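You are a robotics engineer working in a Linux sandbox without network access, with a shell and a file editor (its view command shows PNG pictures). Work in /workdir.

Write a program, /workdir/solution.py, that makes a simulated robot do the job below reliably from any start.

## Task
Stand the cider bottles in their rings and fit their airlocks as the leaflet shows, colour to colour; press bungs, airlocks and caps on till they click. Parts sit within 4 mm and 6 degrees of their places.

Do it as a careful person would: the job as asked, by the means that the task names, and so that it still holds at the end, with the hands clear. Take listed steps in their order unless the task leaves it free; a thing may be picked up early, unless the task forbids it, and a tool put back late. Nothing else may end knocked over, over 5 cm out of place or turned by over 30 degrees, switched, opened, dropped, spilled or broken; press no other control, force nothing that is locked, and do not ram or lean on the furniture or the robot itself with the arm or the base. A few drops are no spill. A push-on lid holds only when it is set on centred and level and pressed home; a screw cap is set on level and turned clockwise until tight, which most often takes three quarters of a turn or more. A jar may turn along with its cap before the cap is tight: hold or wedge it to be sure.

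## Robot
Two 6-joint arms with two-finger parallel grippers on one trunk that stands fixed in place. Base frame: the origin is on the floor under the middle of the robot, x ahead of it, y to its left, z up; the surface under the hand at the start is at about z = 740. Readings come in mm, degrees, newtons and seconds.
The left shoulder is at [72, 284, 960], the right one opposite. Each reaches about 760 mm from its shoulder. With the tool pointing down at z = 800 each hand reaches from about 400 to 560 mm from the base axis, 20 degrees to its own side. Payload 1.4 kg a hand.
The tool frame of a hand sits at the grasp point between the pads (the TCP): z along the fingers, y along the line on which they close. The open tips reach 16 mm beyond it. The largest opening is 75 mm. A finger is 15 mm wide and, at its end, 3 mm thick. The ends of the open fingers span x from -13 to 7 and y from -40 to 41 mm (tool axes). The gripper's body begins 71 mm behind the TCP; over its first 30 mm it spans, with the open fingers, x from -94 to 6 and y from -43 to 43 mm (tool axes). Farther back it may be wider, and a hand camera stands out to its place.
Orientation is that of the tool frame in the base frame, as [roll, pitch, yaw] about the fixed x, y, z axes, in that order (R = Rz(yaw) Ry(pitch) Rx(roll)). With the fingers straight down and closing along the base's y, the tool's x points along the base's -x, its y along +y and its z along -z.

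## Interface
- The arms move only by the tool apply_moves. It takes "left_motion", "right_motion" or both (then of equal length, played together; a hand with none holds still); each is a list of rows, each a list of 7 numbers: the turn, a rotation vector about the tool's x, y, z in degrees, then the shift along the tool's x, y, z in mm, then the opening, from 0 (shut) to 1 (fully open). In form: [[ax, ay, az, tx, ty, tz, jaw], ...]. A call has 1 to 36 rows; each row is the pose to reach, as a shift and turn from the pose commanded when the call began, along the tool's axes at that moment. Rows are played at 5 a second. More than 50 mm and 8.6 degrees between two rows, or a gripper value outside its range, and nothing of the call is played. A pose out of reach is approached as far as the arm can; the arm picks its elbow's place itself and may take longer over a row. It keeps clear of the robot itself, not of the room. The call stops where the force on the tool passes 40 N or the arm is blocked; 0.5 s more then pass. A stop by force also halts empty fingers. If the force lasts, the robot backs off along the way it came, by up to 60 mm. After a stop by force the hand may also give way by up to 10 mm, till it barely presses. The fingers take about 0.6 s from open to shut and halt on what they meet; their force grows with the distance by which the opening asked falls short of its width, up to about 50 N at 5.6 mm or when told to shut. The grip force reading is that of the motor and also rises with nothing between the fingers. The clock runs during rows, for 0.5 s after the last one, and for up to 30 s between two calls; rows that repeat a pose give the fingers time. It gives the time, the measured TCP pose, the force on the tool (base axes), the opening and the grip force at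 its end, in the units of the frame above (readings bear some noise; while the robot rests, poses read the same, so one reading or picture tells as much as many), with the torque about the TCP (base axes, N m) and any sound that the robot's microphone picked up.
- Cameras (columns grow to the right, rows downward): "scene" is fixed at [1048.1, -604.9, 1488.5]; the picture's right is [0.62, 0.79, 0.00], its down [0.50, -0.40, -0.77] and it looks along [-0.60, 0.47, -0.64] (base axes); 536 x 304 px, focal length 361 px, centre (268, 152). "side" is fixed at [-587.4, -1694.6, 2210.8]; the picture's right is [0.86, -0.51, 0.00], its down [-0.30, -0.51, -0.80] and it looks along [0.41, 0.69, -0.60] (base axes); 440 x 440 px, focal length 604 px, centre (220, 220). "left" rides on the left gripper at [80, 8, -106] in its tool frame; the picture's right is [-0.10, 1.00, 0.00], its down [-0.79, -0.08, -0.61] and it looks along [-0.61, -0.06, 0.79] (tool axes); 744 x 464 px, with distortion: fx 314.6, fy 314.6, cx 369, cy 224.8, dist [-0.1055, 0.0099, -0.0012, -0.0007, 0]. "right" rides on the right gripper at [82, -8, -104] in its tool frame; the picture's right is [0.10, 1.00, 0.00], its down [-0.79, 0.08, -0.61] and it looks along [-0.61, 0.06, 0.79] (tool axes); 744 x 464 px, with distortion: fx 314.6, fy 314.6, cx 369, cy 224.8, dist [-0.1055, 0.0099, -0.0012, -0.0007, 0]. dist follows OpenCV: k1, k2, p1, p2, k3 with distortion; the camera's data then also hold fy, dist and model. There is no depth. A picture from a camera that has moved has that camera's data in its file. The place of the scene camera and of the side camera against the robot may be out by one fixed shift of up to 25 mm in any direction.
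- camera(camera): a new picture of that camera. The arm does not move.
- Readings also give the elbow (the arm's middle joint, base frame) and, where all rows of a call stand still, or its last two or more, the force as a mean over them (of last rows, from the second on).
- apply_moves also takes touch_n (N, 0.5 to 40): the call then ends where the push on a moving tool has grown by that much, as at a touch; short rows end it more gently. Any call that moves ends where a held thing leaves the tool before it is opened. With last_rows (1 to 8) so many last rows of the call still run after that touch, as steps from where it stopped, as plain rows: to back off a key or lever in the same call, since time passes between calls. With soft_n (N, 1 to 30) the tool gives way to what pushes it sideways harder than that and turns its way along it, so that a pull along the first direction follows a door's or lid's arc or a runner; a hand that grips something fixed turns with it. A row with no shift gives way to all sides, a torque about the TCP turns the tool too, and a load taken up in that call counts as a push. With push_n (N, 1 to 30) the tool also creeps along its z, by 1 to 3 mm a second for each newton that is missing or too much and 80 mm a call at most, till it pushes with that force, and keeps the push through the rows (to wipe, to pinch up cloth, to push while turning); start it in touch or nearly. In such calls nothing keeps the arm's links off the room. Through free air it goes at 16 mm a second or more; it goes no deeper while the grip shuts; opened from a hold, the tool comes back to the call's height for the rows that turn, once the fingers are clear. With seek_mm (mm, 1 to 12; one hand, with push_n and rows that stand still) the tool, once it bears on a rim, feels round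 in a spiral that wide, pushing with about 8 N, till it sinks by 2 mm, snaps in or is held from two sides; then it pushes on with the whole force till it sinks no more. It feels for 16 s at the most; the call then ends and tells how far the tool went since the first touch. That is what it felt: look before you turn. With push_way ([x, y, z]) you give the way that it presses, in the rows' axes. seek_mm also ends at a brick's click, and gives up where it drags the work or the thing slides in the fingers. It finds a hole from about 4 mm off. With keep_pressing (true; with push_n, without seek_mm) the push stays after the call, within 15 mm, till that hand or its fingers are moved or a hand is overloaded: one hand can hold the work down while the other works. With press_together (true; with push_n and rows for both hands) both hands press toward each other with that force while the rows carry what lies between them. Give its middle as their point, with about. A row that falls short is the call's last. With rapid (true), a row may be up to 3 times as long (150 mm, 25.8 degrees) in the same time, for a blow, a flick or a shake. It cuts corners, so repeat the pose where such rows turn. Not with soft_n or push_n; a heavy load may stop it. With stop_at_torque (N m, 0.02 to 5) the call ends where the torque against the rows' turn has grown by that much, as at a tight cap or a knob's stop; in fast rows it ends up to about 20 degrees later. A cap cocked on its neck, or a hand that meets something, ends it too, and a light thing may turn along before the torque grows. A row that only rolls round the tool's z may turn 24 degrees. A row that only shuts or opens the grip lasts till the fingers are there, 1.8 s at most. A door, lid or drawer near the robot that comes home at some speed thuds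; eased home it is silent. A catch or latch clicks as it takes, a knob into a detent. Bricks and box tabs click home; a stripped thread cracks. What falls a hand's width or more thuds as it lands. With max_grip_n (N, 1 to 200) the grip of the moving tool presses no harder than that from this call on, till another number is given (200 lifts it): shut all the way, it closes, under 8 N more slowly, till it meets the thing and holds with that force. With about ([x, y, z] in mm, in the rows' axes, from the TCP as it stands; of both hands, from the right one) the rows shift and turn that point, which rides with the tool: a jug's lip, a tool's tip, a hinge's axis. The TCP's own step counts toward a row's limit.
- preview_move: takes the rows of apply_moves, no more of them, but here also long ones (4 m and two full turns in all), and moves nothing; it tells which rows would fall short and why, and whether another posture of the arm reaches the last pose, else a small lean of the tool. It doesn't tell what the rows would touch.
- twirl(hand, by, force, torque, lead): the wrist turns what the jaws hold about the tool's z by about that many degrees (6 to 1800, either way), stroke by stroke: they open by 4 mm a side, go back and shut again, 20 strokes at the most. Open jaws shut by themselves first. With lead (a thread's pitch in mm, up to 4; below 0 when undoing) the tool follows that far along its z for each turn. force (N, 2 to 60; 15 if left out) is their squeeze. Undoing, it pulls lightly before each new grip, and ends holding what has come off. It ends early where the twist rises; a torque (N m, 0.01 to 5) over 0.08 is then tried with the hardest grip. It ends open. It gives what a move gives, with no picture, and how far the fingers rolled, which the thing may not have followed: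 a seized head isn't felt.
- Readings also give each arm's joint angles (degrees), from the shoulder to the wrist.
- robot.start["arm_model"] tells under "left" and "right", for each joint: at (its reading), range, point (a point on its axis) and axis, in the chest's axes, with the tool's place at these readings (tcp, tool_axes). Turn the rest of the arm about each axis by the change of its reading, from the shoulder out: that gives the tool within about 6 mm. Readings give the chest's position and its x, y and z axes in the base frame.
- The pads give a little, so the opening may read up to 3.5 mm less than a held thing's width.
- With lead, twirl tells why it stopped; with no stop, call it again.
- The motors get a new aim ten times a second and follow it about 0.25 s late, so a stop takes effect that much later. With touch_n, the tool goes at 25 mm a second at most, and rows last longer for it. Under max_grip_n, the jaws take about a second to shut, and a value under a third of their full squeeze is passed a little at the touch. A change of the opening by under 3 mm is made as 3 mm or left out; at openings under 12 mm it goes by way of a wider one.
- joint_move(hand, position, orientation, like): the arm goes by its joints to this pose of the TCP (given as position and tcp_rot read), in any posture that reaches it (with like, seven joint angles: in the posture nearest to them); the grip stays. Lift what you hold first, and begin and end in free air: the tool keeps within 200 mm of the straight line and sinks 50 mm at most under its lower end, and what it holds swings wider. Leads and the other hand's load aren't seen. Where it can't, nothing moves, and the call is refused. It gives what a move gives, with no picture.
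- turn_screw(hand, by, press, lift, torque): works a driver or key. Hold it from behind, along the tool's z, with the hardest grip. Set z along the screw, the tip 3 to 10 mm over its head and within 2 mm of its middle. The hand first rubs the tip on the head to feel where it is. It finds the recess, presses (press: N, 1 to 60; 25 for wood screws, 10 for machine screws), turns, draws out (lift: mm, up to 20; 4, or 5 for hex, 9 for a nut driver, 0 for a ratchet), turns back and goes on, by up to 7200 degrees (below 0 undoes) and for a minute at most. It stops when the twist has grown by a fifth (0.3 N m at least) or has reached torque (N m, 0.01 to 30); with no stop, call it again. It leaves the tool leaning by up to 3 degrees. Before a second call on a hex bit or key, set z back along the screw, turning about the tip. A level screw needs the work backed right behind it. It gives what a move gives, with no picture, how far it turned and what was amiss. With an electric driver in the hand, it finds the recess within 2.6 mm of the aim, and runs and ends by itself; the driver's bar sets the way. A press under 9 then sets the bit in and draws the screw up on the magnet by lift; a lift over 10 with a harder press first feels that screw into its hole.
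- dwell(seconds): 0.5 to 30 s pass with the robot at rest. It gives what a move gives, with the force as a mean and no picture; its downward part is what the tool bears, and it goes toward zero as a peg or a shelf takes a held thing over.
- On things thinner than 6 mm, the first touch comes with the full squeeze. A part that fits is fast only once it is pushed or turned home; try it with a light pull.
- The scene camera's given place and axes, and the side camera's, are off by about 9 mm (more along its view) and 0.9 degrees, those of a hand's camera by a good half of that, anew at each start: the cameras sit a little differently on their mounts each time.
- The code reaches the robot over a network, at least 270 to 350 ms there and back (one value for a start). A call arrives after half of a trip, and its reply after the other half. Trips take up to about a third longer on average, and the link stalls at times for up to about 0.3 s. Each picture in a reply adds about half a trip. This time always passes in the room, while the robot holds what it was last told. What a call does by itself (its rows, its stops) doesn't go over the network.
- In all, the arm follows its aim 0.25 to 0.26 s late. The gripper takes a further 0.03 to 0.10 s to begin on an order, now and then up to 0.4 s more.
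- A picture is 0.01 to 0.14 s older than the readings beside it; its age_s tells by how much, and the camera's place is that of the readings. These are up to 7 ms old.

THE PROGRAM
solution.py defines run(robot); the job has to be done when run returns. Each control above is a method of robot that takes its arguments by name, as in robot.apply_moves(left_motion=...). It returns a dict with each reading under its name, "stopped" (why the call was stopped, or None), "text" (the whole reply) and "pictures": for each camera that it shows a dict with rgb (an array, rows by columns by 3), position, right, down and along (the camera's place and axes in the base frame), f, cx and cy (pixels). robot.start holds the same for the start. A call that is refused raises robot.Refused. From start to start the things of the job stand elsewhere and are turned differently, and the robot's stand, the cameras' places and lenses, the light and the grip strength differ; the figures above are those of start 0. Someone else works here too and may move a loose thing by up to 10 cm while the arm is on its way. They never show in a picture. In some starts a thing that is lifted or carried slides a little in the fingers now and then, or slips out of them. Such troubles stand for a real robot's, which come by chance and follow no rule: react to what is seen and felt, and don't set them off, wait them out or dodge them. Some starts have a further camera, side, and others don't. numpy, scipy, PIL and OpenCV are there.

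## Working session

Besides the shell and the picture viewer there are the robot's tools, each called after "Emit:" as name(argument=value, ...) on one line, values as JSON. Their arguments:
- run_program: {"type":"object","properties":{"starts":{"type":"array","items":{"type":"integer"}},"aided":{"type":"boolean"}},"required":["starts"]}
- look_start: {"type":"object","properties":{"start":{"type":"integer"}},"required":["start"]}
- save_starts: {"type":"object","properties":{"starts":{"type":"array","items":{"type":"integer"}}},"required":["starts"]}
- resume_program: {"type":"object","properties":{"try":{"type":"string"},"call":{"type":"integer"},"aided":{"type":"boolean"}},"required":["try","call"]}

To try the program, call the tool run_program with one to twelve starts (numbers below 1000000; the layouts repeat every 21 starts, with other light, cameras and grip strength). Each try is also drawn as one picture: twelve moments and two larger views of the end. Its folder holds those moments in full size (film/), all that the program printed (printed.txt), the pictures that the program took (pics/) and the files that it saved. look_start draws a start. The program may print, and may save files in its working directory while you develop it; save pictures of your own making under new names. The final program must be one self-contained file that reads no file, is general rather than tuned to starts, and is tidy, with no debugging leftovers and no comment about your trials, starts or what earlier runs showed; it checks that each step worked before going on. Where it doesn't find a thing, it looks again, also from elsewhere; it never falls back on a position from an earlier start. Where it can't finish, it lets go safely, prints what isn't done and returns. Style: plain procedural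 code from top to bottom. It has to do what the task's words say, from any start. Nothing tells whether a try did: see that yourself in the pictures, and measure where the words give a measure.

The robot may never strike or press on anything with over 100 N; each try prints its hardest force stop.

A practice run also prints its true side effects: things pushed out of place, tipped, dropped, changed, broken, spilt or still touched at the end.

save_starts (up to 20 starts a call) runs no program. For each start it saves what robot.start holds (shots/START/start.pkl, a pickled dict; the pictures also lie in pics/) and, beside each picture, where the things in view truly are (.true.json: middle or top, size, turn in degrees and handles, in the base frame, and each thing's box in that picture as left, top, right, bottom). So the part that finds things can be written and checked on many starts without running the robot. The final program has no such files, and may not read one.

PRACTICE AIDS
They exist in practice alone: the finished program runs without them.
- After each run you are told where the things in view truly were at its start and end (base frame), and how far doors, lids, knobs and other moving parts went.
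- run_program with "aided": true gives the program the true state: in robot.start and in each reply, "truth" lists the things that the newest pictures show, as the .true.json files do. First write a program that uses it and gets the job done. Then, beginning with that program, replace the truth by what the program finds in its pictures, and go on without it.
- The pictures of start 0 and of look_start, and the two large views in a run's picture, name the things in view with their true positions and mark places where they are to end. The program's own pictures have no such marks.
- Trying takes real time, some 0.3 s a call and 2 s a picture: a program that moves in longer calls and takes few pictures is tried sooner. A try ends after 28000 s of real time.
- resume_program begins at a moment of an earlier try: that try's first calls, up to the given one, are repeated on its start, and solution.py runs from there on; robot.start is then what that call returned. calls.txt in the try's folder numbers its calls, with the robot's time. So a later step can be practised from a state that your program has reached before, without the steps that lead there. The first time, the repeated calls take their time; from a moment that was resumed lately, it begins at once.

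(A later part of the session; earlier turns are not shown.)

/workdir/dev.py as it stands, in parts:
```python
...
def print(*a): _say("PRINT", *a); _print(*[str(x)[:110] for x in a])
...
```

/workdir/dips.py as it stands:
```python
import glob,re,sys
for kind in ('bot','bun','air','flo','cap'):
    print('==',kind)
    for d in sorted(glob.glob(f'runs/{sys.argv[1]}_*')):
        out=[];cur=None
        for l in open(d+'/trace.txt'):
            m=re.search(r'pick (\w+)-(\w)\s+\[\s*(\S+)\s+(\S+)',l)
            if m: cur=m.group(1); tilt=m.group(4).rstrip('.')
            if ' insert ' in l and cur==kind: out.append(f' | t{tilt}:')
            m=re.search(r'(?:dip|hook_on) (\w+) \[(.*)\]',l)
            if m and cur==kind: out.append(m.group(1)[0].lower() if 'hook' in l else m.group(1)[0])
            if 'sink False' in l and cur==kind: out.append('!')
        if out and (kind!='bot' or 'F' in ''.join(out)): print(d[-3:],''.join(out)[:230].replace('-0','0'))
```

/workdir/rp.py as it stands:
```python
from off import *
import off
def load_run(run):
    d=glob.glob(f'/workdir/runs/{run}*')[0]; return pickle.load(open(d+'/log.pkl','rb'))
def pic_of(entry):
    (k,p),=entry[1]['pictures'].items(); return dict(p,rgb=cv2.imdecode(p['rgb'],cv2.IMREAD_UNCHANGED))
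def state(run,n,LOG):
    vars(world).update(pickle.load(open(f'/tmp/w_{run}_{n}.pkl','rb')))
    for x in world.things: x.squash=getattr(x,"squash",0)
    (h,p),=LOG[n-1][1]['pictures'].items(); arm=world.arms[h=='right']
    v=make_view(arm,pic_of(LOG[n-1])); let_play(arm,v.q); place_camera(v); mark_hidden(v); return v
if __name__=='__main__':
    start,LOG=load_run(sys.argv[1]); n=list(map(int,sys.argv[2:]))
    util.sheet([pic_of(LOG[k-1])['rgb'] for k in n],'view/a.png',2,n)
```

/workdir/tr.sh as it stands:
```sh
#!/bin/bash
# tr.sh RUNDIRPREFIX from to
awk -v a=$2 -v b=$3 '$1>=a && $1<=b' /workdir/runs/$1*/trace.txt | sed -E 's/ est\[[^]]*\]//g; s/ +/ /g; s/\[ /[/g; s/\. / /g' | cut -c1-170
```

Emit:
run_program(starts=[210,211,212,213,214,215,222,223,224,228,229,230], aided=true)

```text
start 210: the simulator could not run this start; take another

start 211: the program ran to its end; ended at 1505 s after 702 calls; force stops 0; side effects: none; picture: runs/028_start211/film.png
truly, at the start (base frame, mm): red trial bottle middle [383.0, 270.0, 812.0], turned 114.0 degrees; airlock float middle [385.0, 109.0, 762.0], turned 156.0 degrees; green trial bottle middle [633.0, 67.0, 812.0], turned -15.0 degrees; airlock float middle [437.0, -283.0, 762.0], turned 41.0 degrees; blue trial bottle middle [666.0, 365.0, 812.0], turned 40.0 degrees; airlock float middle [503.0, -267.0, 762.0], turned 58.0 degrees; red bung middle [576.0, -28.0, 753.0], turned -114.0 degrees; red airlock middle [452.0, -200.0, 757.0], turned -46.0 degrees; red airlock cap middle [372.0, -11.0, 747.0], turned -5.0 degrees; green bung middle [728.0, -132.0, 753.0], turned -27.0 degrees; green airlock middle [400.0, -365.0, 757.0], turned 130.0 degrees; green airlock cap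 middle [285.0, -328.0, 747.0], turned 9.0 degrees; blue bung middle [694.0, -278.0, 753.0], turned -174.0 degrees; blue airlock middle [339.0, -335.0, 757.0], turned -46.0 degrees; blue airlock cap middle [672.0, -54.0, 747.0], turned 130.0 degrees; airlock rack middle [610.0, -200.0, 755.0], turned -90.0 degrees
truly, at the end (base frame, mm): red trial bottle middle [500.0, 199.0, 832.0], turned 106.0 degrees; airlock float middle [501.0, 0.0, 959.0], turned 133.0 degrees; green trial bottle middle [499.0, 100.0, 832.0], turned -16.0 degrees; airlock float middle [497.0, 101.0, 959.0], turned 56.0 degrees; blue trial bottle middle [500.0, -1.0, 832.0], turned -1.0 degrees; airlock float middle [500.0, 198.0, 959.0], turned 47.0 degrees; red bung middle [500.0, 199.0, 906.0], turned -102.0 degrees; red airlock middle [500.0, 199.0, 944.0], turned 149.0 degrees; red airlock cap middle [500.0, 199.0, 983.0], turned 28.0 degrees; green bung middle [499.0, 100.0, 906.0], turned -20.0 degrees; green airlock middle [499.0, 100.0, 944.0], turned -143.0 degrees; green airlock cap middle [499.0, 100.0, 983.0], turned 55.0 degrees; blue bung middle [500.0, -1.0, 906.0], turned -101.0 degrees; blue airlock middle [500.0, -1.0, 944.0], turned 180.0 degrees; blue airlock cap middle [500.0, -1.0, 983.0], turned 141.0 degrees
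red bung: it has moved
green bung: the fingers missed it
green bung: something is in the way
green bung: it did not come along
green bung: it is not where it was
green bung: it is not where it was
green bung: it is not where it was
green bung: it is not where it was
green bung: it is not where it was
green bung: it is not where it was
blue airlock: it has moved
All three bottles are fitted.
calls 702 pics 165 t 1504 cpu 115

start 212: the program ran to its end; ended at 599 s after 284 calls; force stops 0; side effects: none; picture: runs/028_start212/film.png
truly, at the start (base frame, mm): red trial bottle middle [652.0, 566.0, 812.0], turned 3.0 degrees; airlock float middle [710.0, 194.0, 762.0], turned 17.0 degrees; green trial bottle middle [315.0, 297.0, 812.0], turned -94.0 degrees; airlock float middle [415.0, 122.0, 762.0], turned -8.0 degrees; blue trial bottle middle [375.0, 572.0, 812.0], turned -60.0 degrees; airlock float middle [585.0, 269.0, 762.0], turned -3.0 degrees; red bung middle [609.0, -137.0, 753.0], turned -59.0 degrees; red airlock middle [635.0, 155.0, 757.0], turned -158.0 degrees; red airlock cap middle [327.0, 11.0, 747.0], turned 59.0 degrees; green bung middle [443.0, -168.0, 753.0], turned -64.0 degrees; green airlock middle [638.0, -220.0, 757.0], turned -63.0 degrees; green airlock cap middle [320.0, 140.0, 747.0], turned -121.0 degrees; blue bung middle [489.0, -104.0, 753.0], turned 65.0 degrees; blue airlock middle [409.0, 203.0, 757.0], turned -126.0 degrees; blue airlock cap middle [645.0, 331.0, 747.0], turned 136.0 degrees; airlock rack middle [610.0, 0.0, 755.0], turned -90.0 degrees
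truly, at the end (base frame, mm): red trial bottle middle [499.0, 400.0, 832.0], turned -3.0 degrees; airlock float middle [314.0, 500.0, 762.0], turned 84.0 degrees; green trial bottle middle [316.0, 299.0, 812.0], turned -88.0 degrees; airlock float middle [415.0, 122.0, 762.0], turned -8.0 degrees; blue trial bottle middle [499.0, 201.0, 832.0], turned -112.0 degrees; airlock float middle [613.0, 191.0, 751.0], turned 170.0 degrees; red bung middle [609.0, -137.0, 753.0], turned -59.0 degrees; red airlock middle [651.0, 153.0, 757.0], turned -8.0 degrees; red airlock cap middle [327.0, 11.0, 747.0], turned 59.0 degrees; green bung middle [443.0, -168.0, 753.0], turned -64.0 degrees; green airlock middle [638.0, -220.0, 757.0], turned -63.0 degrees; green airlock cap middle [320.0, 140.0, 747.0], turned -121.0 degrees; blue bung middle [489.0, -104.0, 753.0], turned 65.0 degrees; blue airlock middle [409.0, 203.0, 757.0], turned -126.0 degrees; blue airlock cap middle [360.0, 433.0, 747.0], turned 161.0 degrees
white float: stopped in row 8 (left hand): the held thing left the tool; the commanded pose is now the measure
red bottle: stopped in row 7 (left hand): the held thing left the tool; the commanded pose is now the measured
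green bottle: the fingers did not get round it
green bottle: the fingers did not get round it
green bottle: the fingers did not get round it
green bottle: the fingers did not get round it
green bottle: the fingers did not get round it
green bottle: the fingers did not get round it
green bottle: the fingers did not get round it
green bottle: the fingers did not get round it
green bottle: the fingers did not get round it
green bottle: the fingers did not get round it
green bottle: the fingers did not get round it
Not fitted: green bottle, red bung, green bung, blue bung, red cap, green cap, blue cap, red airlock, green ai
calls 284 pics 72 t 599 cpu 102

start 213: the program ran to its end; ended at 1710 s after 772 calls; force stops 0; side effects: none; picture: runs/028_start213/film.png
truly, at the start (base frame, mm): red trial bottle middle [318.0, 293.0, 812.0], turned 141.0 degrees; airlock float middle [376.0, -337.0, 762.0], turned -30.0 degrees; green trial bottle middle [598.0, 430.0, 812.0], turned -20.0 degrees; airlock float middle [379.0, 189.0, 762.0], turned -4.0 degrees; blue trial bottle middle [440.0, 383.0, 812.0], turned 132.0 degrees; airlock float middle [368.0, -383.0, 762.0], turned 164.0 degrees; red bung middle [713.0, -319.0, 753.0], turned -15.0 degrees; red airlock middle [475.0, -441.0, 757.0], turned -128.0 degrees; red airlock cap middle [547.0, -342.0, 747.0], turned -136.0 degrees; green bung middle [625.0, -393.0, 753.0], turned 76.0 degrees; green airlock middle [637.0, 56.0, 757.0], turned 70.0 degrees; green airlock cap middle [314.0, -169.0, 747.0], turned -105.0 degrees; blue bung middle [369.0, -33.0, 753.0], turned -147.0 degrees; blue airlock middle [707.0, -170.0, 757.0], turned -88.0 degrees; blue airlock cap middle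 [666.0, -63.0, 747.0], turned -104.0 degrees
truly, at the end (base frame, mm): red trial bottle middle [498.0, 200.0, 832.0], turned 110.0 degrees; airlock float middle [498.0, 2.0, 959.0], turned -21.0 degrees; green trial bottle middle [500.0, 100.0, 832.0], turned -58.0 degrees; airlock float middle [499.0, 200.0, 959.0], turned 4.0 degrees; blue trial bottle middle [500.0, 0.0, 832.0], turned 86.0 degrees; airlock float middle [502.0, 98.0, 959.0], turned 171.0 degrees; red bung middle [498.0, 200.0, 906.0], turned 59.0 degrees; red airlock middle [498.0, 200.0, 944.0], turned -64.0 degrees; red airlock cap middle [498.0, 200.0, 983.0], turned -54.0 degrees; green bung middle [500.0, 100.0, 906.0], turned 121.0 degrees; green airlock middle [500.0, 100.0, 944.0], turned 138.0 degrees; green airlock cap middle [500.0, 100.0, 983.0], turned -67.0 degrees; blue bung middle [500.0, 0.0, 906.0], turned -147.0 degrees; blue airlock middle [500.0, 0.0, 944.0], turned -162.0 degrees; blue airlock cap middle [500.0, 0.0, 983.0], turned -104.0 degrees
green bung: it is not where it was
red airlock: stopped in row 15 (left hand): the held thing left the tool; the commanded pose is now the measur
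red airlock: it slipped from the fingers
blue cap: stopped in row 7 (right hand): the held thing left the tool; the commanded pose is now the measured 
blue cap: it slipped from the fingers
All three bottles are fitted.
calls 772 pics 180 t 1710 cpu 136

start 214: the program ran to its end; ended at 2268 s after 767 calls; force stops 0; side effects: none; picture: runs/028_start214/film.png
truly, at the start (base frame, mm): red trial bottle middle [329.0, 678.0, 812.0], turned 75.0 degrees; airlock float middle [726.0, 338.0, 762.0], turned -26.0 degrees; green trial bottle middle [-4.0, 742.0, 812.0], turned 27.0 degrees; airlock float middle [488.0, 293.0, 762.0], turned 170.0 degrees; blue trial bottle middle [74.0, 649.0, 812.0], turned -171.0 degrees; airlock float middle [388.0, 488.0, 762.0], turned -143.0 degrees; red bung middle [565.0, 44.0, 753.0], turned 175.0 degrees; red airlock middle [415.0, 274.0, 757.0], turned -98.0 degrees; red airlock cap middle [762.0, 189.0, 747.0], turned 41.0 degrees; green bung middle [542.0, 524.0, 753.0], turned 126.0 degrees; green airlock middle [520.0, 426.0, 757.0], turned 73.0 degrees; green airlock cap middle [508.0, 204.0, 747.0], turned 159.0 degrees; blue bung middle [418.0, 106.0, 753.0], turned -105.0 degrees; blue airlock middle [488.0, 600.0, 758.0], turned 126.0 degrees; blue airlock cap middle [484.0, 545.0, 747.0], turned 132.0 degrees; airlock rack middle [608.0, 325.0, 755.0], turned -45.0 degrees
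truly, at the end (base frame, mm): red trial bottle middle [248.0, 531.0, 832.0], turned 71.0 degrees; airlock float middle [726.0, 338.0, 762.0], turned -26.0 degrees; green trial bottle middle [-156.0, 639.0, 773.0], turned 0.0 degrees; airlock float middle [488.0, 293.0, 762.0], turned 170.0 degrees; blue trial bottle middle [388.0, 389.0, 832.0], turned 119.0 degrees; airlock float middle [388.0, 488.0, 762.0], turned -143.0 degrees; red bung middle [565.0, 44.0, 753.0], turned 175.0 degrees; red airlock middle [415.0, 274.0, 757.0], turned -98.0 degrees; red airlock cap middle [762.0, 189.0, 747.0], turned 41.0 degrees; green bung middle [542.0, 524.0, 753.0], turned 126.0 degrees; green airlock middle [520.0, 426.0, 757.0], turned 73.0 degrees; green airlock cap middle [508.0, 204.0, 747.0], turned 159.0 degrees; blue bung middle [418.0, 106.0, 753.0], turned -105.0 degrees; blue airlock middle [488.0, 600.0, 758.0], turned 126.0 degrees; blue airlock cap middle [484.0, 545.0, 747.0], turned 132.0 degrees
green bottle: stopped in row 5 (left hand): the held thing left the tool; the commanded pose is now the measur
green bottle: it slipped from the fingers
green bottle: the arm is off its course
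green bottle: not found
green bottle: not found
green bottle: not found
green bottle: not found
green bottle: not found
green bottle: not found
green bottle: not found
green bottle: not found
Not fitted: green bottle, red bung, green bung, blue bung, red cap, green cap, blue cap, red airlock, green ai
calls 767 pics 331 t 2268 cpu 119

start 215: the program ran to its end; ended at 1484 s after 665 calls; force stops 0; side effects: none; picture: runs/028_start215/film.png
truly, at the start (base frame, mm): red trial bottle middle [421.0, 658.0, 812.0], turned 15.0 degrees; airlock float middle [536.0, 342.0, 762.0], turned -152.0 degrees; green trial bottle middle [555.0, 433.0, 812.0], turned -175.0 degrees; airlock float middle [721.0, -133.0, 762.0], turned -161.0 degrees; blue trial bottle middle [439.0, 491.0, 812.0], turned 1.0 degrees; airlock float middle [300.0, 118.0, 762.0], turned 156.0 degrees; red bung middle [735.0, -84.0, 753.0], turned -80.0 degrees; red airlock middle [620.0, -95.0, 757.0], turned 9.0 degrees; red airlock cap middle [559.0, -305.0, 747.0], turned -27.0 degrees; green bung middle [500.0, -180.0, 753.0], turned 57.0 degrees; green airlock middle [531.0, 110.0, 757.0], turned -131.0 degrees; green airlock cap middle [413.0, -134.0, 747.0], turned 85.0 degrees; blue bung middle [324.0, -59.0, 753.0], turned -131.0 degrees; blue airlock middle [639.0, 232.0, 757.0], turned 22.0 degrees; blue airlock cap middle [271.0, -152.0, 747.0], turned 92.0 degrees
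truly, at the end (base frame, mm): red trial bottle middle [451.0, 350.0, 832.0], turned -23.0 degrees; airlock float middle [449.0, 249.0, 959.0], turned 111.0 degrees; green trial bottle middle [449.0, 249.0, 832.0], turned 163.0 degrees; airlock float middle [451.0, 350.0, 959.0], turned -85.0 degrees; blue trial bottle middle [449.0, 150.0, 832.0], turned -47.0 degrees; red bung middle [451.0, 350.0, 906.0], turned 30.0 degrees; red airlock middle [451.0, 350.0, 944.0], turned 173.0 degrees; red airlock cap middle [451.0, 350.0, 983.0], turned 104.0 degrees; green bung middle [449.0, 249.0, 906.0], turned 98.0 degrees; green airlock middle [449.0, 249.0, 944.0], turned 156.0 degrees; green airlock cap middle [449.0, 249.0, 983.0], turned 129.0 degrees; blue bung middle [449.0, 150.0, 906.0], turned -87.0 degrees; blue airlock middle [449.0, 150.0, 944.0], turned 170.0 degrees; blue airlock cap middle [449.0, 150.0, 983.0], turned 133.0 degrees
All three bottles are fitted.
calls 665 pics 144 t 1484 cpu 131

start 222: the program ran to its end; ended at 2843 s after 1150 calls; force stops 0; side effects: none; picture: runs/028_start222/film.png
truly, at the start (base frame, mm): red trial bottle middle [574.0, 340.0, 812.0], turned 86.0 degrees; airlock float middle [717.0, -146.0, 762.0], turned 38.0 degrees; green trial bottle middle [366.0, 151.0, 812.0], turned -94.0 degrees; airlock float middle [294.0, -199.0, 762.0], turned -13.0 degrees; blue trial bottle middle [342.0, 282.0, 812.0], turned -137.0 degrees; airlock float middle [463.0, -109.0, 762.0], turned -97.0 degrees; red bung middle [544.0, -436.0, 753.0], turned -117.0 degrees; red airlock middle [570.0, -104.0, 757.0], turned -97.0 degrees; red airlock cap middle [445.0, -227.0, 747.0], turned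 168.0 degrees; green bung middle [764.0, -349.0, 753.0], turned -106.0 degrees; green airlock middle [726.0, -391.0, 757.0], turned 14.0 degrees; green airlock cap middle [627.0, -37.0, 747.0], turned 1.0 degrees; blue bung middle [487.0, -367.0, 753.0], turned -8.0 degrees; blue airlock middle [621.0, 68.0, 757.0], turned 118.0 degrees; blue airlock cap middle [387.0, -125.0, 747.0], turned -24.0 degrees; airlock rack middle [589.0, -213.0, 755.0], turned -89.0 degrees
truly, at the end (base frame, mm): red trial bottle middle [498.0, 200.0, 832.0], turned 68.0 degrees; airlock float middle [499.0, 203.0, 959.0], turned 128.0 degrees; green trial bottle middle [500.0, 100.0, 832.0], turned -111.0 degrees; airlock float middle [502.0, 0.0, 782.0], turned -1.0 degrees; blue trial bottle middle [341.0, 24.0, 772.0], turned 31.0 degrees; airlock float middle [500.0, 102.0, 959.0], turned -76.0 degrees; red bung middle [498.0, 200.0, 906.0], turned -32.0 degrees; red airlock middle [498.0, 200.0, 944.0], turned -130.0 degrees; red airlock cap middle [498.0, 200.0, 983.0], turned -152.0 degrees; green bung middle [500.0, 100.0, 906.0], turned -66.0 degrees; green airlock middle [500.0, 100.0, 944.0], turned 81.0 degrees; green airlock cap middle [500.0, 100.0, 983.0], turned -28.0 degrees; blue bung middle [303.0, 87.0, 772.0], turned -149.0 degrees; blue airlock middle [283.0, 119.0, 772.0], turned 31.0 degrees; blue airlock cap middle [501.0, 0.0, 801.0], turned -26.0 degrees
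blue airlock: no free way
blue airlock: no free way
blue airlock: no free way
green bung: something is in the way
red airlock: it has moved
blue cap: it is not where it was
blue cap: it is not where it was
blue cap: it is not where it was
blue cap: it is not on its bottle
blue cap: not found
blue cap: not found
blue cap: not found
blue cap: not found
DEV CAP
calls 1150 pics 320 t 2843 cpu 178

start 223: the program ran to its end; ended at 1430 s after 644 calls; force stops 0; side effects: none; picture: runs/028_start223/film.png
truly, at the start (base frame, mm): red trial bottle middle [390.0, 376.0, 812.0], turned -118.0 degrees; airlock float middle [707.0, -4.0, 762.0], turned -167.0 degrees; green trial bottle middle [745.0, 402.0, 812.0], turned -91.0 degrees; airlock float middle [593.0, 29.0, 762.0], turned 72.0 degrees; blue trial bottle middle [653.0, 155.0, 812.0], turned -23.0 degrees; airlock float middle [541.0, -466.0, 762.0], turned 99.0 degrees; red bung middle [312.0, -196.0, 753.0], turned -140.0 degrees; red airlock middle [461.0, -353.0, 757.0], turned 8.0 degrees; red airlock cap middle [393.0, -135.0, 747.0], turned 20.0 degrees; green bung middle [458.0, -161.0, 753.0], turned -125.0 degrees; green airlock middle [689.0, -276.0, 757.0], turned -145.0 degrees; green airlock cap middle [389.0, -361.0, 747.0], turned -111.0 degrees; blue bung middle [491.0, -293.0, 753.0], turned 2.0 degrees; blue airlock middle [703.0, -186.0, 757.0], turned 23.0 degrees; blue airlock cap middle [324.0, -2.0, 747.0], turned 42.0 degrees; airlock rack middle [610.0, -200.0, 755.0], turned -90.0 degrees
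truly, at the end (base frame, mm): red trial bottle middle [498.0, 200.0, 832.0], turned -145.0 degrees; airlock float middle [497.0, 200.0, 959.0], turned -119.0 degrees; green trial bottle middle [501.0, 99.0, 832.0], turned -125.0 degrees; airlock float middle [499.0, 100.0, 959.0], turned 31.0 degrees; blue trial bottle middle [501.0, 1.0, 832.0], turned -44.0 degrees; airlock float middle [502.0, 1.0, 959.0], turned 91.0 degrees; red bung middle [498.0, 200.0, 906.0], turned -87.0 degrees; red airlock middle [498.0, 200.0, 944.0], turned 44.0 degrees; red airlock cap middle [498.0, 200.0, 983.0], turned 61.0 degrees; green bung middle [501.0, 99.0, 906.0], turned -94.0 degrees; green airlock middle [501.0, 99.0, 944.0], turned -80.0 degrees; green airlock cap middle [501.0, 99.0, 983.0], turned -58.0 degrees; blue bung middle [501.0, 1.0, 906.0], turned 34.0 degrees; blue airlock middle [501.0, 1.0, 944.0], turned 139.0 degrees; blue airlock cap middle [501.0, 1.0, 983.0], turned 59.0 degrees
green airlock: it has moved
All three bottles are fitted.
calls 644 pics 141 t 1429 cpu 119

start 224: the program did not end by itself; ended at 122 s after 51 calls; force stops 0; side effects: none; picture: runs/028_start224/film.png
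truly, at the start (base frame, mm): red trial bottle middle [368.0, 550.0, 812.0], turned 108.0 degrees; airlock float middle [358.0, 218.0, 762.0], turned 39.0 degrees; green trial bottle middle [354.0, 387.0, 812.0], turned -4.0 degrees; airlock float middle [605.0, 234.0, 762.0], turned 9.0 degrees; blue trial bottle middle [604.0, 587.0, 812.0], turned -83.0 degrees; airlock float middle [438.0, -203.0, 762.0], turned -47.0 degrees; red bung middle [683.0, -26.0, 753.0], turned 3.0 degrees; red airlock middle [684.0, 112.0, 757.0], turned -55.0 degrees; red airlock cap middle [298.0, 132.0, 747.0], turned -91.0 degrees; green bung middle [529.0, -97.0, 753.0], turned -172.0 degrees; green airlock middle [473.0, 3.0, 757.0], turned 82.0 degrees; green airlock cap middle [387.0, 12.0, 747.0], turned 8.0 degrees; blue bung middle [445.0, -88.0, 753.0], turned -100.0 degrees; blue airlock middle [298.0, 134.0, 771.0], turned -143.0 degrees; blue airlock cap middle [681.0, 290.0, 747.0], turned -100.0 degrees; airlock rack middle [610.0, 0.0, 755.0], turned -90.0 degrees
truly, at the end (base frame, mm): red trial bottle middle [368.0, 550.0, 812.0], turned 108.0 degrees; airlock float middle [358.0, 218.0, 762.0], turned 39.0 degrees; green trial bottle middle [354.0, 387.0, 812.0], turned -4.0 degrees; airlock float middle [605.0, 234.0, 762.0], turned 9.0 degrees; blue trial bottle middle [604.0, 587.0, 812.0], turned -83.0 degrees; airlock float middle [438.0, -203.0, 762.0], turned -47.0 degrees; red bung middle [683.0, -26.0, 753.0], turned 3.0 degrees; red airlock middle [684.0, 112.0, 757.0], turned -55.0 degrees; red airlock cap middle [298.0, 132.0, 747.0], turned -91.0 degrees; green bung middle [529.0, -97.0, 753.0], turned -172.0 degrees; green airlock middle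 [473.0, 3.0, 757.0], turned 82.0 degrees; green airlock cap middle [387.0, 12.0, 747.0], turned 8.0 degrees; blue bung middle [445.0, -88.0, 753.0], turned -100.0 degrees; blue airlock middle [298.0, 134.0, 771.0], turned -143.0 degrees; blue airlock cap middle [681.0, 290.0, 747.0], turned -100.0 degrees

start 228: the simulator could not run this start; take another

start 229: the program ran to its end; ended at 1487 s after 739 calls; force stops 0; side effects: none; picture: runs/028_start229/film.png
truly, at the start (base frame, mm): red trial bottle middle [348.0, 501.0, 812.0], turned 9.0 degrees; airlock float middle [498.0, -273.0, 762.0], turned -152.0 degrees; green trial bottle middle [624.0, 633.0, 812.0], turned -71.0 degrees; airlock float middle [566.0, -27.0, 762.0], turned -78.0 degrees; blue trial bottle middle [404.0, 318.0, 812.0], turned 80.0 degrees; airlock float middle [677.0, 190.0, 762.0], turned -31.0 degrees; red bung middle [536.0, -145.0, 753.0], turned 51.0 degrees; red airlock middle [344.0, 147.0, 757.0], turned -27.0 degrees; red airlock cap middle [602.0, 209.0, 747.0], turned 49.0 degrees; green bung middle [658.0, -212.0, 753.0], turned -32.0 degrees; green airlock middle [721.0, -47.0, 757.0], turned 86.0 degrees; green airlock cap middle [513.0, 52.0, 747.0], turned 76.0 degrees; blue bung middle [388.0, -103.0, 753.0], turned 89.0 degrees; blue airlock middle [424.0, -222.0, 757.0], turned -141.0 degrees; blue airlock cap middle [383.0, 95.0, 747.0], turned 146.0 degrees; airlock rack middle [650.0, -4.0, 755.0], turned -91.0 degrees
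truly, at the end (base frame, mm): red trial bottle middle [499.0, 399.0, 832.0], turned -11.0 degrees; airlock float middle [500.0, 202.0, 959.0], turned -112.0 degrees; green trial bottle middle [499.0, 300.0, 832.0], turned -52.0 degrees; airlock float middle [499.0, 300.0, 959.0], turned -16.0 degrees; blue trial bottle middle [500.0, 201.0, 832.0], turned 60.0 degrees; airlock float middle [498.0, 399.0, 959.0], turned -8.0 degrees; red bung middle [499.0, 399.0, 906.0], turned 107.0 degrees; red airlock middle [499.0, 399.0, 944.0], turned -148.0 degrees; red airlock cap middle [499.0, 399.0, 983.0], turned 72.0 degrees; green bung middle [499.0, 300.0, 906.0], turned 57.0 degrees; green airlock middle [499.0, 300.0, 944.0], turned 159.0 degrees; green airlock cap middle [499.0, 300.0, 983.0], turned 103.0 degrees; blue bung middle [500.0, 201.0, 906.0], turned 140.0 degrees; blue airlock middle [500.0, 201.0, 944.0], turned 172.0 degrees; blue airlock cap middle [500.0, 201.0, 983.0], turned 167.0 degrees
blue bung: it has moved
All three bottles are fitted.
calls 739 pics 162 t 1486 cpu 123

start 230: the program ran to its end; ended at 1341 s after 630 calls; force stops 0; side effects: none; picture: runs/028_start230/film.png
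truly, at the start (base frame, mm): red trial bottle middle [477.0, 330.0, 812.0], turned 156.0 degrees; airlock float middle [706.0, -69.0, 762.0], turned 98.0 degrees; green trial bottle middle [364.0, 179.0, 812.0], turned 60.0 degrees; airlock float middle [637.0, 36.0, 762.0], turned -93.0 degrees; blue trial bottle middle [616.0, 133.0, 812.0], turned -61.0 degrees; airlock float middle [279.0, -333.0, 762.0], turned 175.0 degrees; red bung middle [635.0, -102.0, 753.0], turned 169.0 degrees; red airlock middle [568.0, -406.0, 757.0], turned 13.0 degrees; red airlock cap middle [309.0, -57.0, 747.0], turned -40.0 degrees; green bung middle [681.0, -489.0, 753.0], turned -74.0 degrees; green airlock middle [447.0, -449.0, 757.0], turned 19.0 degrees; green airlock cap middle [367.0, -346.0, 747.0], turned -127.0 degrees; blue bung middle [490.0, -554.0, 753.0], turned 2.0 degrees; blue airlock middle [374.0, -353.0, 771.0], turned 130.0 degrees; blue airlock cap middle [350.0, 70.0, 747.0], turned 81.0 degrees; airlock rack middle [613.0, -329.0, 755.0], turned -86.0 degrees
truly, at the end (base frame, mm): red trial bottle middle [501.0, 101.0, 832.0], turned 127.0 degrees; airlock float middle [502.0, 103.0, 959.0], turned 101.0 degrees; green trial bottle middle [501.0, 0.0, 832.0], turned 37.0 degrees; airlock float middle [502.0, -2.0, 959.0], turned -52.0 degrees; blue trial bottle middle [500.0, -100.0, 832.0], turned -87.0 degrees; airlock float middle [500.0, -98.0, 959.0], turned -157.0 degrees; red bung middle [501.0, 101.0, 906.0], turned 172.0 degrees; red airlock middle [501.0, 101.0, 944.0], turned 143.0 degrees; red airlock cap middle [501.0, 101.0, 983.0], turned -10.0 degrees; green bung middle [501.0, 0.0, 906.0], turned -26.0 degrees; green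 airlock middle [501.0, 0.0, 944.0], turned -178.0 degrees; green airlock cap middle [501.0, 0.0, 983.0], turned -83.0 degrees; blue bung middle [500.0, -100.0, 906.0], turned 56.0 degrees; blue airlock middle [500.0, -100.0, 944.0], turned -146.0 degrees; blue airlock cap middle [500.0, -100.0, 983.0], turned 53.0 degrees
All three bottles are fitted.
calls 630 pics 148 t 1341 cpu 107
```

```bash
cd /workdir; ls runs/028_start224 runs/028_start210 2>&1 | head -20; cat runs/028_start224/printed.txt | tail -5; tail -5 runs/028_start224/calls.txt | cut -c1-200; free -m; python dips.py 028
```

```text
runs/028_start210:
pics
printed.txt
solution.py

runs/028_start224:
calls.txt
film
film.png
pics
printed.txt
solution.py
47 113.4 s camera
48 116.9 s apply_moves
49 117.2 s camera
50 121.5 s apply_moves
51 121.8 s camera
               total        used        free      shared  buff/cache   available
Mem:            3984         373        3266          13         579        3611
Swap:              0           0           0
== botTraceback (most recent call last):
  File "/workdir/dips.py", line 6, in <module>
    for l in open(d+'/trace.txt'):
             ~~~~^^^^^^^^^^^^^^^^
FileNotFoundError: [Errno 2] No such file or directory: 'runs/028_start210/trace.txt'
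```

```bash
cd /workdir && ./tr.sh 028_start212 60 235 | grep -v "locate" | cut -c1-150 | head -90
```

```text
 61 159.9 settle miss[0.2 0.1 -0.6] trim[-0.1 -0.2 0.3 -0.3 0.1 -0 ]
 62 163.1 set_jaws w21.6 f9.7
 63 165.6 put_down left 
 64 165.6 look flo-w[0.90 n74 s0.7] t0 err[2.9 -0.6 -0.4] t0
 65 174.5 HEARD/STOP None stopped in row 8 (left hand): the held thing left the tool; the commanded pose is now the measured one
 65 174.5 PRINT white float: stopped in row 8 (left hand): the held thing left the tool; the commanded pose is now the measured one
 65 174.5 recover 
 66 176.6 set_jaws w20.1 f0.1
 66 176.6 search flo-w 
 70 183.9 pick flo-w [-9 42 0 0 33 22 0.]
 72 194.1 look flo-w[0.96 n72 s1.1] t1 err[2.8 -1.6 0.3] t0
 74 197.5 look flo-w[0.86 n73 s1.8] t1 err[3.2 -1.9 0.2] t0
 75 200.3 settle miss[0.4 -0.4 1.4] trim[0 0 0 0 0 0.]
 76 203.4 set_jaws w20.7 f14.1
 77 205.9 put_down left 
 78 205.9 find_slid None t3 err[3 -1.3 -0.8] t0
 78 205.9 look flo-w[0.70 n62 s3.3] t3 err[3 -1.3 -0.8] t0
 81 217.7 look flo-w[0.86 n77 s2.3] t3 err[2.4 1.6 -1.3] t4
 82 220.9 settle miss[-0.2 -0.7 -0.7] trim[0 0 0 0 0 0.]
 84 224.6 set_jaws w40.6 f0.1
 85 226.5 pick bot-r [24 42 0 0 132 34 0.]
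 88 235.9 look bot-r[0.86 n79 s2.0] t1 err[2.2 -0.2 1 ] t0
 90 239.1 look bot-r[0.83 n64 s1.2] t1 err[1.3 -0.9 1 ] t0
 91 241.9 settle miss[0.2 0.6 0.1] trim[0 0 0 0 0 0.]
 92 244.6 set_jaws w33.3 f36.5
 93 248.3 HEARD/STOP None stopped in row 7 (left hand): the held thing left the tool; the commanded pose is now the measured one
 93 248.3 PRINT red bottle: stopped in row 7 (left hand): the held thing left the tool; the commanded pose is now the measured one
 93 248.3 recover 
 94 250.1 set_jaws w20.1 f0.0
 94 250.1 search bot-r 
100 260.5 pick bot-r [14 46 0 0 132 34 0.]
102 264.4 look bot-r[0.87 n81 s1.7] t0 err[3 -0.8 0.4] t0
104 268.0 look bot-r[0.86 n82 s2.2] t1 err[1.4 -1.6 0.4] t0
108 275.2 settle miss[0.3 -0.1 1 ] trim[-0.1 0.2 -1 -2.2 0 -0.3]
109 277.8 set_jaws w32.8 f36.5
110 280.7 insert left rin-r 
111 280.7 look bot-r[0.88 n59 s2.4] t1 err[1.4 -0.1 1.3] t0
114 288.1 look bot-r[0.83 n55 s0.9] t4 err[1.2 -0.3 0.4] t3 | rin-r UNSEEN[none]
116 291.4 look bot-r[0.88 n59 s0.8] t3 err[1.9 -0.7 0.7] t2 | rin-r UNSEEN[none]
122 300.9 settle miss[-3.6 -0.5 -2.9] trim[0.2 0.5 1.1 -4 -0.3 0.5]
123 302.4 dip True [-3.3 -0 -4.3]
125 304.9 look bot-r[0.85 n53 s0.6] t0 err[1.2 -0.8 -0 ] t0 | rin-r UNSEEN[none]
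125 304.9 sink True
127 310.2 set_jaws w52.9 f0.1
129 312.0 look bot-r[0.77 n65 s2.3] t1 err[1.9 -0.8 1 ] t0
129 312.0 pick bot-b [41 36 0 0 132 34 0.]
132 319.1 look bot-b[0.99 n88 s1.4] t1 err[1.7 0 1.2] t0
134 322.7 look bot-b[1.00 n88 s1.4] t1 err[1.5 -0.3 1.2] t0
139 331.6 settle miss[-2.7 -2.3 -1.5] trim[-0.1 0.8 0.8 -4 0.7 -0.6]
140 334.1 set_jaws w33.2 f35.8
141 336.8 insert left rin-b 
142 336.8 look bot-b[0.99 n78 s1.8] t1 err[1.5 -0.7 2.9] t0
146 350.1 look bot-b[0.98 n64 s0.9] t3 err[0.7 -0.9 2.4] t4 | rin-b UNSEEN[none]
148 353.3 look bot-b[0.98 n65 s0.8] t3 err[-0.3 -0 3.6] t4 | rin-b UNSEEN[none]
154 363.0 settle miss[-3.4 0.5 -1.2] trim[0 0.1 1.9 -4 -1.9 1.3]
155 364.4 dip True [-0 0.7 -5.2]
157 367.0 look bot-b[0.93 n54 s0.9] t1 err[0.3 -0.6 2.6] t2 | rin-b UNSEEN[1.00 n16 s0.8]
157 367.0 sink True
159 371.6 set_jaws w53.0 f0.2
161 373.6 look bot-b[0.95 n73 s3.3] t1 err[1.2 -1.3 1.7] t0
161 373.6 pick bot-g [19 32 0 0 132 34 0.]
165 383.7 look bot-g[0.89 n77 s1.4] t0 err[1.4 -0.1 1.2] t0
167 387.3 look bot-g[0.89 n77 s1.0] t0 err[1.4 -0 1.3] t0
172 395.4 settle miss[-14 1.7 -5 ] trim[0.5 2.1 2.6 -4 -1 1.1]
172 395.4 PRINT green bottle: the fingers did not get round it
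172 395.4 recover 
173 397.4 pick bot-g [19 32 0 0 132 34 0.]
175 399.6 look bot-g[0.90 n78 s0.9] t1 err[1.4 -0.1 1.4] t0
177 403.2 look bot-g[0.91 n78 s0.8] t1 err[1.4 -0.1 1.5] t0
182 411.5 settle miss[-12.6 1.7 -4.3] trim[0.5 1.7 2.6 -4 -1.1 1.1]
182 411.5 PRINT green bottle: the fingers did not get round it
182 411.5 recover 
183 413.4 pick bot-g [-21 36 0 0 132 34 0.]
187 423.2 look bot-g[0.91 n81 s1.5] t1 err[1.4 -0.8 1.6] t0
189 426.7 look bot-g[0.92 n82 s1.8] t1 err[1.4 -0.8 1.6] t0
194 435.0 settle miss[-12.3 -0.7 -5 ] trim[0.4 2.2 2.3 -4 -0.6 0.9]
194 435.0 PRINT green bottle: the fingers did not get round it
194 435.0 recover 
195 436.9 pick bot-g [39 36 0 0 132 34 0.]
199 445.1 look bot-g[0.85 n76 s1.2] t1 err[1 -0.3 1.7] t0
201 448.8 look bot-g[0.89 n78 s1.2] t1 err[1 -0 1.8] t0
206 457.2 settle miss[-10.2 1.4 -2.9] trim[0.4 2.1 2.8 -4 -1.9 1.3]
206 457.2 PRINT green bottle: the fingers did not get round it
206 457.2 recover 
207 459.1 pick bot-g [29 36 0 0 132 34 0.]
209 461.9 look bot-g[0.89 n78 s1.7] t1 err[1.3 0.5 1.9] t0
211 465.5 look bot-g[0.88 n78 s0.8] t1 err[1.2 0.4 1.9] t0
216 473.8 settle miss[-13.6 1 -4.5] trim[0.3 2.1 2.9 -4 -1.4 1.5]
216 473.8 PRINT green bottle: the fingers did not get round it
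216 473.8 recover 
```

```bash
cd /workdir && python - <<'E'
from rp import *
s,L=load_run('028_start212')
for n in (93,94):
    r=L[n-1][1]; print({k:v for k,v in r.items() if k not in('truth','pictures','text')}); print(r['text'][:900])
E
grep -h "rin-" runs/025_start13[12]/trace.txt | grep look | sed -E 's/.*\| //' | head -8; grep -h "rin-" runs/028_start2[12]3/trace.txt | grep look | sed -E 's/.*\| //' | head -12; cat runs/028_start210/printed.txt runs/028_start224/printed.txt
```

```text
{'stopped': 'stopped in row 7 (left hand): the held thing left the tool; the commanded pose is now the measured one', 't': 248.3, 'left_position': [656.1, 572.0, 927.9], 'left_tcp_rot': [179.6, 47.4, -158.0], 'left_contact_force': [2.2, 1.7, -0.5], 'left_ft_torque': [-0.01, 0.04, 0.03], 'left_gripper_width': 0.0, 'left_finger_force': 45.8, 'left_joint angles': [-24.8, 66.8, 0.0, 23.5, 42.3, 88.3, -1.9], 'left_elbow': [298.2, 410.0, 1064.2], 'right_position': [268.0, -447.5, 1103.3], 'right_tcp_rot': [179.9, 30.1, 145.8], 'right_contact_force': [0.6, -0.4, -0.9], 'right_ft_torque': [0.02, 0.03, -0.02], 'right_gripper_width': 75.0, 'right_finger_force': 0.1, 'right_joint angles': [-35.6, -15.3, 0.0, 91.0, 74.3, 89.2, -1.2], 'right_elbow': [20.2, -271.1, 1215.0], "left joints allow a turn about the tool's z of": [110.0, -120.0], 'chest position': [0.2, -0.1, 959.9], 'chest axes': [[1.0, 0.0, 0.0], [0.0, 1.0, 0.0], [0.0, 0.0, 1.0]], 'stopped in row 7 (left hand)': 'the held thing left the tool; the commanded pose is now the measured one'}
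t: 248.3
left_position: [656.1, 572.0, 927.9]
left_tcp_rot: [179.6, 47.4, -158.0]
left_contact_force: [2.2, 1.7, -0.5]
left_ft_torque: [-0.01, 0.04, 0.03]
left_gripper_width: 0.0
left_finger_force: 45.8
left_joint angles: [-24.8, 66.8, 0.0, 23.5, 42.3, 88.3, -1.9]
left_elbow: [298.2, 410.0, 1064.2]
right_position: [268.0, -447.5, 1103.3]
right_tcp_rot: [179.9, 30.1, 145.8]
right_contact_force: [0.6, -0.4, -0.9]
right_ft_torque: [0.02, 0.03, -0.02]
right_gripper_width: 75.0
right_finger_force: 0.1
right_joint angles: [-35.6, -15.3, 0.0, 91.0, 74.3, 89.2, -1.2]
right_elbow: [20.2, -271.1, 1215.0]
left joints allow a turn about the tool's z of: [110.0, -120.0]
chest position: [0.2, -0.1, 959.9]
chest axes: [[1.0, 0.0, 0.0], [0.0, 1.0, 0.0], [0.0, 0.0, 1.0]]
stopped in row 7 (left hand): the held thing left the tool; the commanded pose is now the measured one
{'stopped': None, 't': 250.1, 'left_position': [656.0, 572.1, 927.6], 'left_tcp_rot': [179.6, 47.4, -157.9], 'left_contact_force': [1.0, 0.3, -0.6], 'left_mean force': [0.59, 0.18, 0.29], 'left_ft_torque': [-0.01, 0.0, 0.0], 'left_gripper_width': 20.1, 'left_finger_force': 0.0, 'left_joint angles': [-24.9, 66.8, 0.0, 23.5, 42.3, 88.3, -1.9], 'left_elbow': [298.2, 410.0, 1064.2], 'right_position': [268.0, -447.5, 1103.3], 'right_tcp_rot': [179.9, 30.1, 145.8], 'right_contact_force': [0.2, 0.8, 0.7], 'right_mean force': [-0.11, 0.06, 0.14], 'right_ft_torque': [-0.01, 0.01, -0.02], 'right_gripper_width': 75.0, 'right_finger_force': 0.1, 'right_joint angles': [-35.6, -15.3, 0.0, 91.0, 74.3, 89.2, -1.2], 'right_elbow': [20.2, -271.1, 1215.0], "left joints allow a turn about the tool's z of": [110.0, -120.0], 'chest position': [0.2, -0.1, 959.9], 'chest axes': [[1.0, 0.0, 0.0], [0.0, 1.0, 0.0], [0.0, 0.0, 1.0]]}
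t: 250.1
left_position: [656.0, 572.1, 927.6]
left_tcp_rot: [179.6, 47.4, -157.9]
left_contact_force: [1.0, 0.3, -0.6]
left_mean force: [0.59, 0.18, 0.29]
left_ft_torque: [-0.01, 0.0, 0.0]
left_gripper_width: 20.1
left_finger_force: 0.0
left_joint angles: [-24.9, 66.8, 0.0, 23.5, 42.3, 88.3, -1.9]
left_elbow: [298.2, 410.0, 1064.2]
right_position: [268.0, -447.5, 1103.3]
right_tcp_rot: [179.9, 30.1, 145.8]
right_contact_force: [0.2, 0.8, 0.7]
right_mean force: [-0.11, 0.06, 0.14]
right_ft_torque: [-0.01, 0.01, -0.02]
right_gripper_width: 75.0
right_finger_force: 0.1
right_joint angles: [-35.6, -15.3, 0.0, 91.0, 74.3, 89.2, -1.2]
right_elbow: [20.2, -271.1, 1215.0]
left joints allow a turn about the tool's z of: [110.0, -120.0]
chest position: [0.2, -0.1, 959.9]
chest axes: [[1.0, 0.0, 0.0], [0.0, 1.0, 0.0], [0.0, 0.0, 1.0]]
rin-g UNSEEN[none]
rin-g UNSEEN[none]
rin-g UNSEEN[none]
rin-r UNSEEN[none]
rin-r UNSEEN[none]
rin-r UNSEEN[none]
rin-b UNSEEN[none]
rin-b UNSEEN[none]
rin-g UNSEEN[none]
rin-g UNSEEN[none]
rin-g UNSEEN[none]
rin-b UNSEEN[none]
rin-b UNSEEN[none]
rin-b UNSEEN[none]
rin-r UNSEEN[none]
rin-r UNSEEN[none]
rin-r UNSEEN[none]
rin-g UNSEEN[none]
rin-g UNSEEN[none]
rin-g UNSEEN[none]
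```

```bash
cd /workdir && ./tr.sh 028_start214 30 200 | grep -v "locate" | cut -c1-150 | head -50;  ./tr.sh 028_start222 560 800 | grep -v "locate" | cut -c1-150 | tail -75 | head -70
```

```text
 66 192.1 pick bot-r [54 36 0 0 132 34 0.]
 69 213.2 look bot-r[0.98 n88 s1.8] t1 err[2.7 -0.6 1.4] t0
 71 216.8 look bot-r[0.99 n79 s1.3] t1 err[3.2 -0.3 1.4] t0
 73 220.9 settle miss[-0.6 -0.3 -1.1] trim[0.1 -0.1 0.2 -0.4 0.2 0 ]
 74 223.4 set_jaws w33.2 f33.7
 75 225.9 insert left rin-r 
 76 225.9 look bot-r[1.00 n67 s1.7] t0 err[3 -0.3 1.8] t0
 79 232.6 look bot-r[1.00 n65 s0.8] t0 err[2 0.9 0.7] t1 | rin-r UNSEEN[none]
 81 236.6 look bot-r[1.00 n65 s0.8] t1 err[1.7 1.3 0.4] t1 | rin-r UNSEEN[none]
 84 242.1 settle miss[-0 -0.3 -0.3] trim[-0.1 0 -0 -0.4 -0.3 0.2]
 85 243.5 dip True [-0.4 -1.2 -5 ]
 87 246.0 look bot-r[0.96 n53 s0.6] t0 err[1.9 0.5 0.1] t1 | rin-r UNSEEN[none]
 87 246.0 sink True
 89 250.5 set_jaws w53.2 f0.0
 91 252.3 look bot-r[0.98 n61 s1.5] t0 err[1.1 0 0.7] t0
 91 252.3 pick bot-g [98 36 0 0 132 34 0.]
 95 262.2 look bot-g[0.86 n77 s2.4] t1 err[4 -0.4 0.9] t0
 97 265.3 look bot-g[0.88 n69 s1.2] t1 err[4 -0.5 0.9] t0
101 271.9 settle miss[-0.3 0.4 -0.2] trim[-0.1 0.2 -0.3 -0.3 -0.2 -0.3]
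102 274.4 set_jaws w33.0 f33.6
103 276.9 insert left rin-g 
104 276.9 look bot-g[0.85 n56 s1.3] t1 err[4.2 1.8 1.3] t1
105 280.4 HEARD/STOP None stopped in row 5 (left hand): the held thing left the tool; the commanded pose is now the measured one
105 280.4 PRINT green bottle: stopped in row 5 (left hand): the held thing left the tool; the commanded pose is now the measured one
105 280.4 recover 
105 280.4 put_down left 
106 280.4 find_slid None t2 err[89.7 112.7 123.4] t90
106 280.4 look bot-g UNSEEN[none] t2 err[89.7 112.7 123.4] t90
107 287.0 PRINT green bottle: it slipped from the fingers
107 287.0 recover 
108 288.9 set_jaws w20.0 f0.1
108 288.9 search bot-g 
147 408.2 PRINT green bottle: the arm is off its course
147 408.2 recover 
147 408.2 pick bot-b [87 32 0 0 132 34 0.]
150 418.2 look bot-b[0.85 n75 s1.2] t0 err[2.6 1.3 0.9] t0
152 421.4 look bot-b[0.89 n71 s1.1] t0 err[2.1 0.7 0.9] t0
154 425.5 settle miss[0.4 0.1 -0.4] trim[0 -0.1 0.1 -0.1 -0.3 -0.1]
155 427.8 set_jaws w32.8 f33.5
156 430.4 insert left rin-b 
157 430.4 look bot-b[0.88 n61 s0.5] t1 err[2.5 2 0.9] t1
161 445.2 look bot-b[0.83 n50 s0.5] t0 err[0.2 0.2 1.5] t1 | rin-b UNSEEN[none]
163 448.3 look bot-b[0.91 n60 s0.4] t0 err[0.1 -0.2 1.8] t1 | rin-b UNSEEN[none]
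166 453.8 settle miss[-0.5 -0.2 0.1] trim[0.2 0.2 -0.1 -0.1 -0.1 0.1]
167 455.4 dip True [-0.4 1 -4.1]
169 457.8 look bot-b[0.84 n36 s0.7] t1 err[0.6 -0.3 1.1] t0 | rin-b UNSEEN[none]
169 457.8 sink True
171 462.1 set_jaws w52.8 f0.0
173 463.9 look bot-b[0.83 n54 s1.6] t0 err[0.5 -0.3 0.8] t0
173 463.9 search bot-g 
581 1258.8 look cap-g[0.97 n78 s1.5] t1 err[-2.1 2 -0 ] t0
583 1262.8 settle miss[-0.2 0.1 0.3] trim[0.1 0.2 -0.1 -0.1 0.3 0.2]
584 1265.8 set_jaws w38.9 f13.8
585 1268.3 insert right bot-g 
586 1268.3 look cap-g[0.72 n60 s0.9] t1 err[-3.1 2.7 0.1] t0
590 1278.7 look cap-g[0.95 n59 s1.1] t1 err[-4.1 1.7 1.5] t2 | bot-g[0.97 n118 s0.6] t0 err[-4.3 1.2 1.3] t0
592 1281.6 look cap-g[0.95 n79 s0.5] t0 err[-4.4 2.1 1.1] t1 | bot-g[0.90 n93 s1.0] t0 err[-4.2 1.3 1.3] t0
594 1286.2 settle miss[-0.2 0.2 1.5] trim[0 0 0 0 0 0.]
595 1288.5 hook_on True [0.3 0.6 -3.3]
597 1290.4 look cap-g[0.93 n53 s0.4] t0 err[-4.7 1.5 1 ] t1 | bot-g[0.85 n96 s1.7] t0 err[-4 0.3 0.3] t0
597 1290.4 sink True
598 1293.2 set_jaws w59.1 f0.0
599 1295.0 press cap-g right 
604 1311.2 look cap-g[0.97 n63 s1.3] t2 err[-4.3 1 0.2] t0 | bot-g[0.91 n68 s1.3] t0 err[-4.3 1.5 1.3] t0
606 1315.3 settle miss[0.5 0.1 0.7] trim[-0.1 -0.1 0.1 -0.2 -0 -0 ]
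617 1331.7 HEARD/STOP snap None
618 1334.3 push_until_click True
619 1336.0 pick cap-r [-54 40 0 0 11 40 0.]
622 1343.7 look cap-r[1.00 n78 s0.5] t0 err[-2.3 -0.5 0.1] t0
624 1346.8 look cap-r[1.00 n85 s0.5] t0 err[-2.6 -0.6 0.1] t0
627 1352.4 settle miss[-0.1 -0.2 0.2] trim[-0.3 0.1 -0 0.1 -0.2 -0.2]
628 1355.5 set_jaws w38.9 f15.1
629 1358.5 insert left bot-r 
630 1358.5 look cap-r[0.94 n84 s3.4] t1 err[-2.7 -1.2 0.7] t0
634 1369.3 look cap-r[0.96 n65 s1.8] t1 err[-4.8 2.1 0.8] t1 | bot-r[0.97 n95 s1.3] t0 err[-4 2 1.1] t0
636 1372.0 look cap-r[0.96 n68 s0.6] t0 err[-4.7 2.1 0.8] t0 | bot-r[0.92 n84 s0.8] t0 err[-4.1 2 1.1] t0
639 1377.8 settle miss[-0.3 0.3 0.2] trim[-0.1 0 0.1 -0.1 -0.1 -0.1]
640 1380.0 hook_on True [0.4 -0.2 -6.1]
642 1381.7 look cap-r[0.97 n60 s0.3] t0 err[-5.4 2.1 0.5] t0 | bot-r[0.90 n95 s0.8] t0 err[-4.9 2 0.1] t0
642 1381.7 sink True
643 1384.4 set_jaws w59.1 f0.0
644 1386.5 press cap-r left 
647 1391.4 look cap-r[0.97 n70 s1.0] t1 err[-4.6 2.1 0.2] t0 | bot-r[0.94 n64 s1.0] t0 err[-4.2 2 1.1] t0
649 1395.4 settle miss[-0.1 0.4 -0.3] trim[-0.1 -0.2 0.2 -0.2 0.1 -0.3]
656 1406.0 HEARD/STOP snap None
657 1408.7 push_until_click True
658 1410.4 pick cap-b [-53 36 0 0 11 40 0.]
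662 1420.5 look cap-b[0.70 n54 s0.7] t0 err[-2.8 -0.5 -0.1] t0
664 1423.6 look cap-b UNSEEN[none] t0 err[-2.8 -0.4 -0 ] t0
664 1423.6 PRINT blue cap: it is not where it was
664 1423.6 recover 
664 1423.6 search cap-b 
670 1443.7 pick cap-b [-53 36 0 0 11 40 0.]
674 1464.8 look cap-b[0.72 n56 s0.8] t0 err[-2.9 -0.4 0.1] t0
676 1468.0 look cap-b UNSEEN[none] t0 err[-2.9 -0.3 0.1] t0
676 1468.0 PRINT blue cap: it is not where it was
676 1468.0 recover 
676 1468.0 search cap-b 
682 1488.3 pick cap-b [-63 36 0 0 11 40 0.]
686 1506.7 look cap-b[0.58 n45 s1.0] t0 err[-3 -0.3 0.1] t0
688 1509.8 look cap-b UNSEEN[none] t0 err[-3 -0.3 0.1] t0
688 1509.8 PRINT blue cap: it is not where it was
688 1509.8 recover 
688 1509.8 search cap-b 
694 1530.4 pick cap-b [-33 38 0 0 11 40 0.]
698 1548.6 look cap-b[1.00 n79 s0.6] t0 err[-2.6 -0.2 0.2] t0
700 1551.8 look cap-b[1.00 n84 s1.9] t0 err[-1.9 0.3 0.2] t0
702 1555.9 settle miss[0.6 0.4 -0.3] trim[-0.1 0.1 -0.1 -0 0.1 -0.1]
703 1558.9 set_jaws w38.9 f15.1
704 1561.4 insert left bot-b 
705 1561.4 look cap-b[0.94 n85 s1.6] t0 err[-2.8 0.1 0.5] t0
708 1568.7 look cap-b[0.96 n66 s1.1] t0 err[-3.4 1.3 0.7] t1 | bot-b UNSEEN[none] t0 err[155.5 -22.8 61.6] t90
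710 1571.5 look cap-b[0.97 n68 s0.6] t0 err[-4 1.5 0.7] t0 | bot-b UNSEEN[none] t0 err[155.5 -22.8 61.6] t90
714 1578.8 settle miss[0.2 0.1 -0.7] trim[-0.1 -0.1 0.1 -0.3 0 -0.1]
715 1581.1 hook_on True [2 -1.3 -3.9]
717 1583.0 look cap-b[0.94 n59 s0.4] t0 err[-4 1.7 1.2] t0 | bot-b UNSEEN[none] t0 err[155.5 -22.8 61.6] t90
717 1583.0 sink True
718 1585.8 HEARD/STOP thud None
718 1585.8 set_jaws w58.9 f0.0
719 1587.6 press cap-b left 
```

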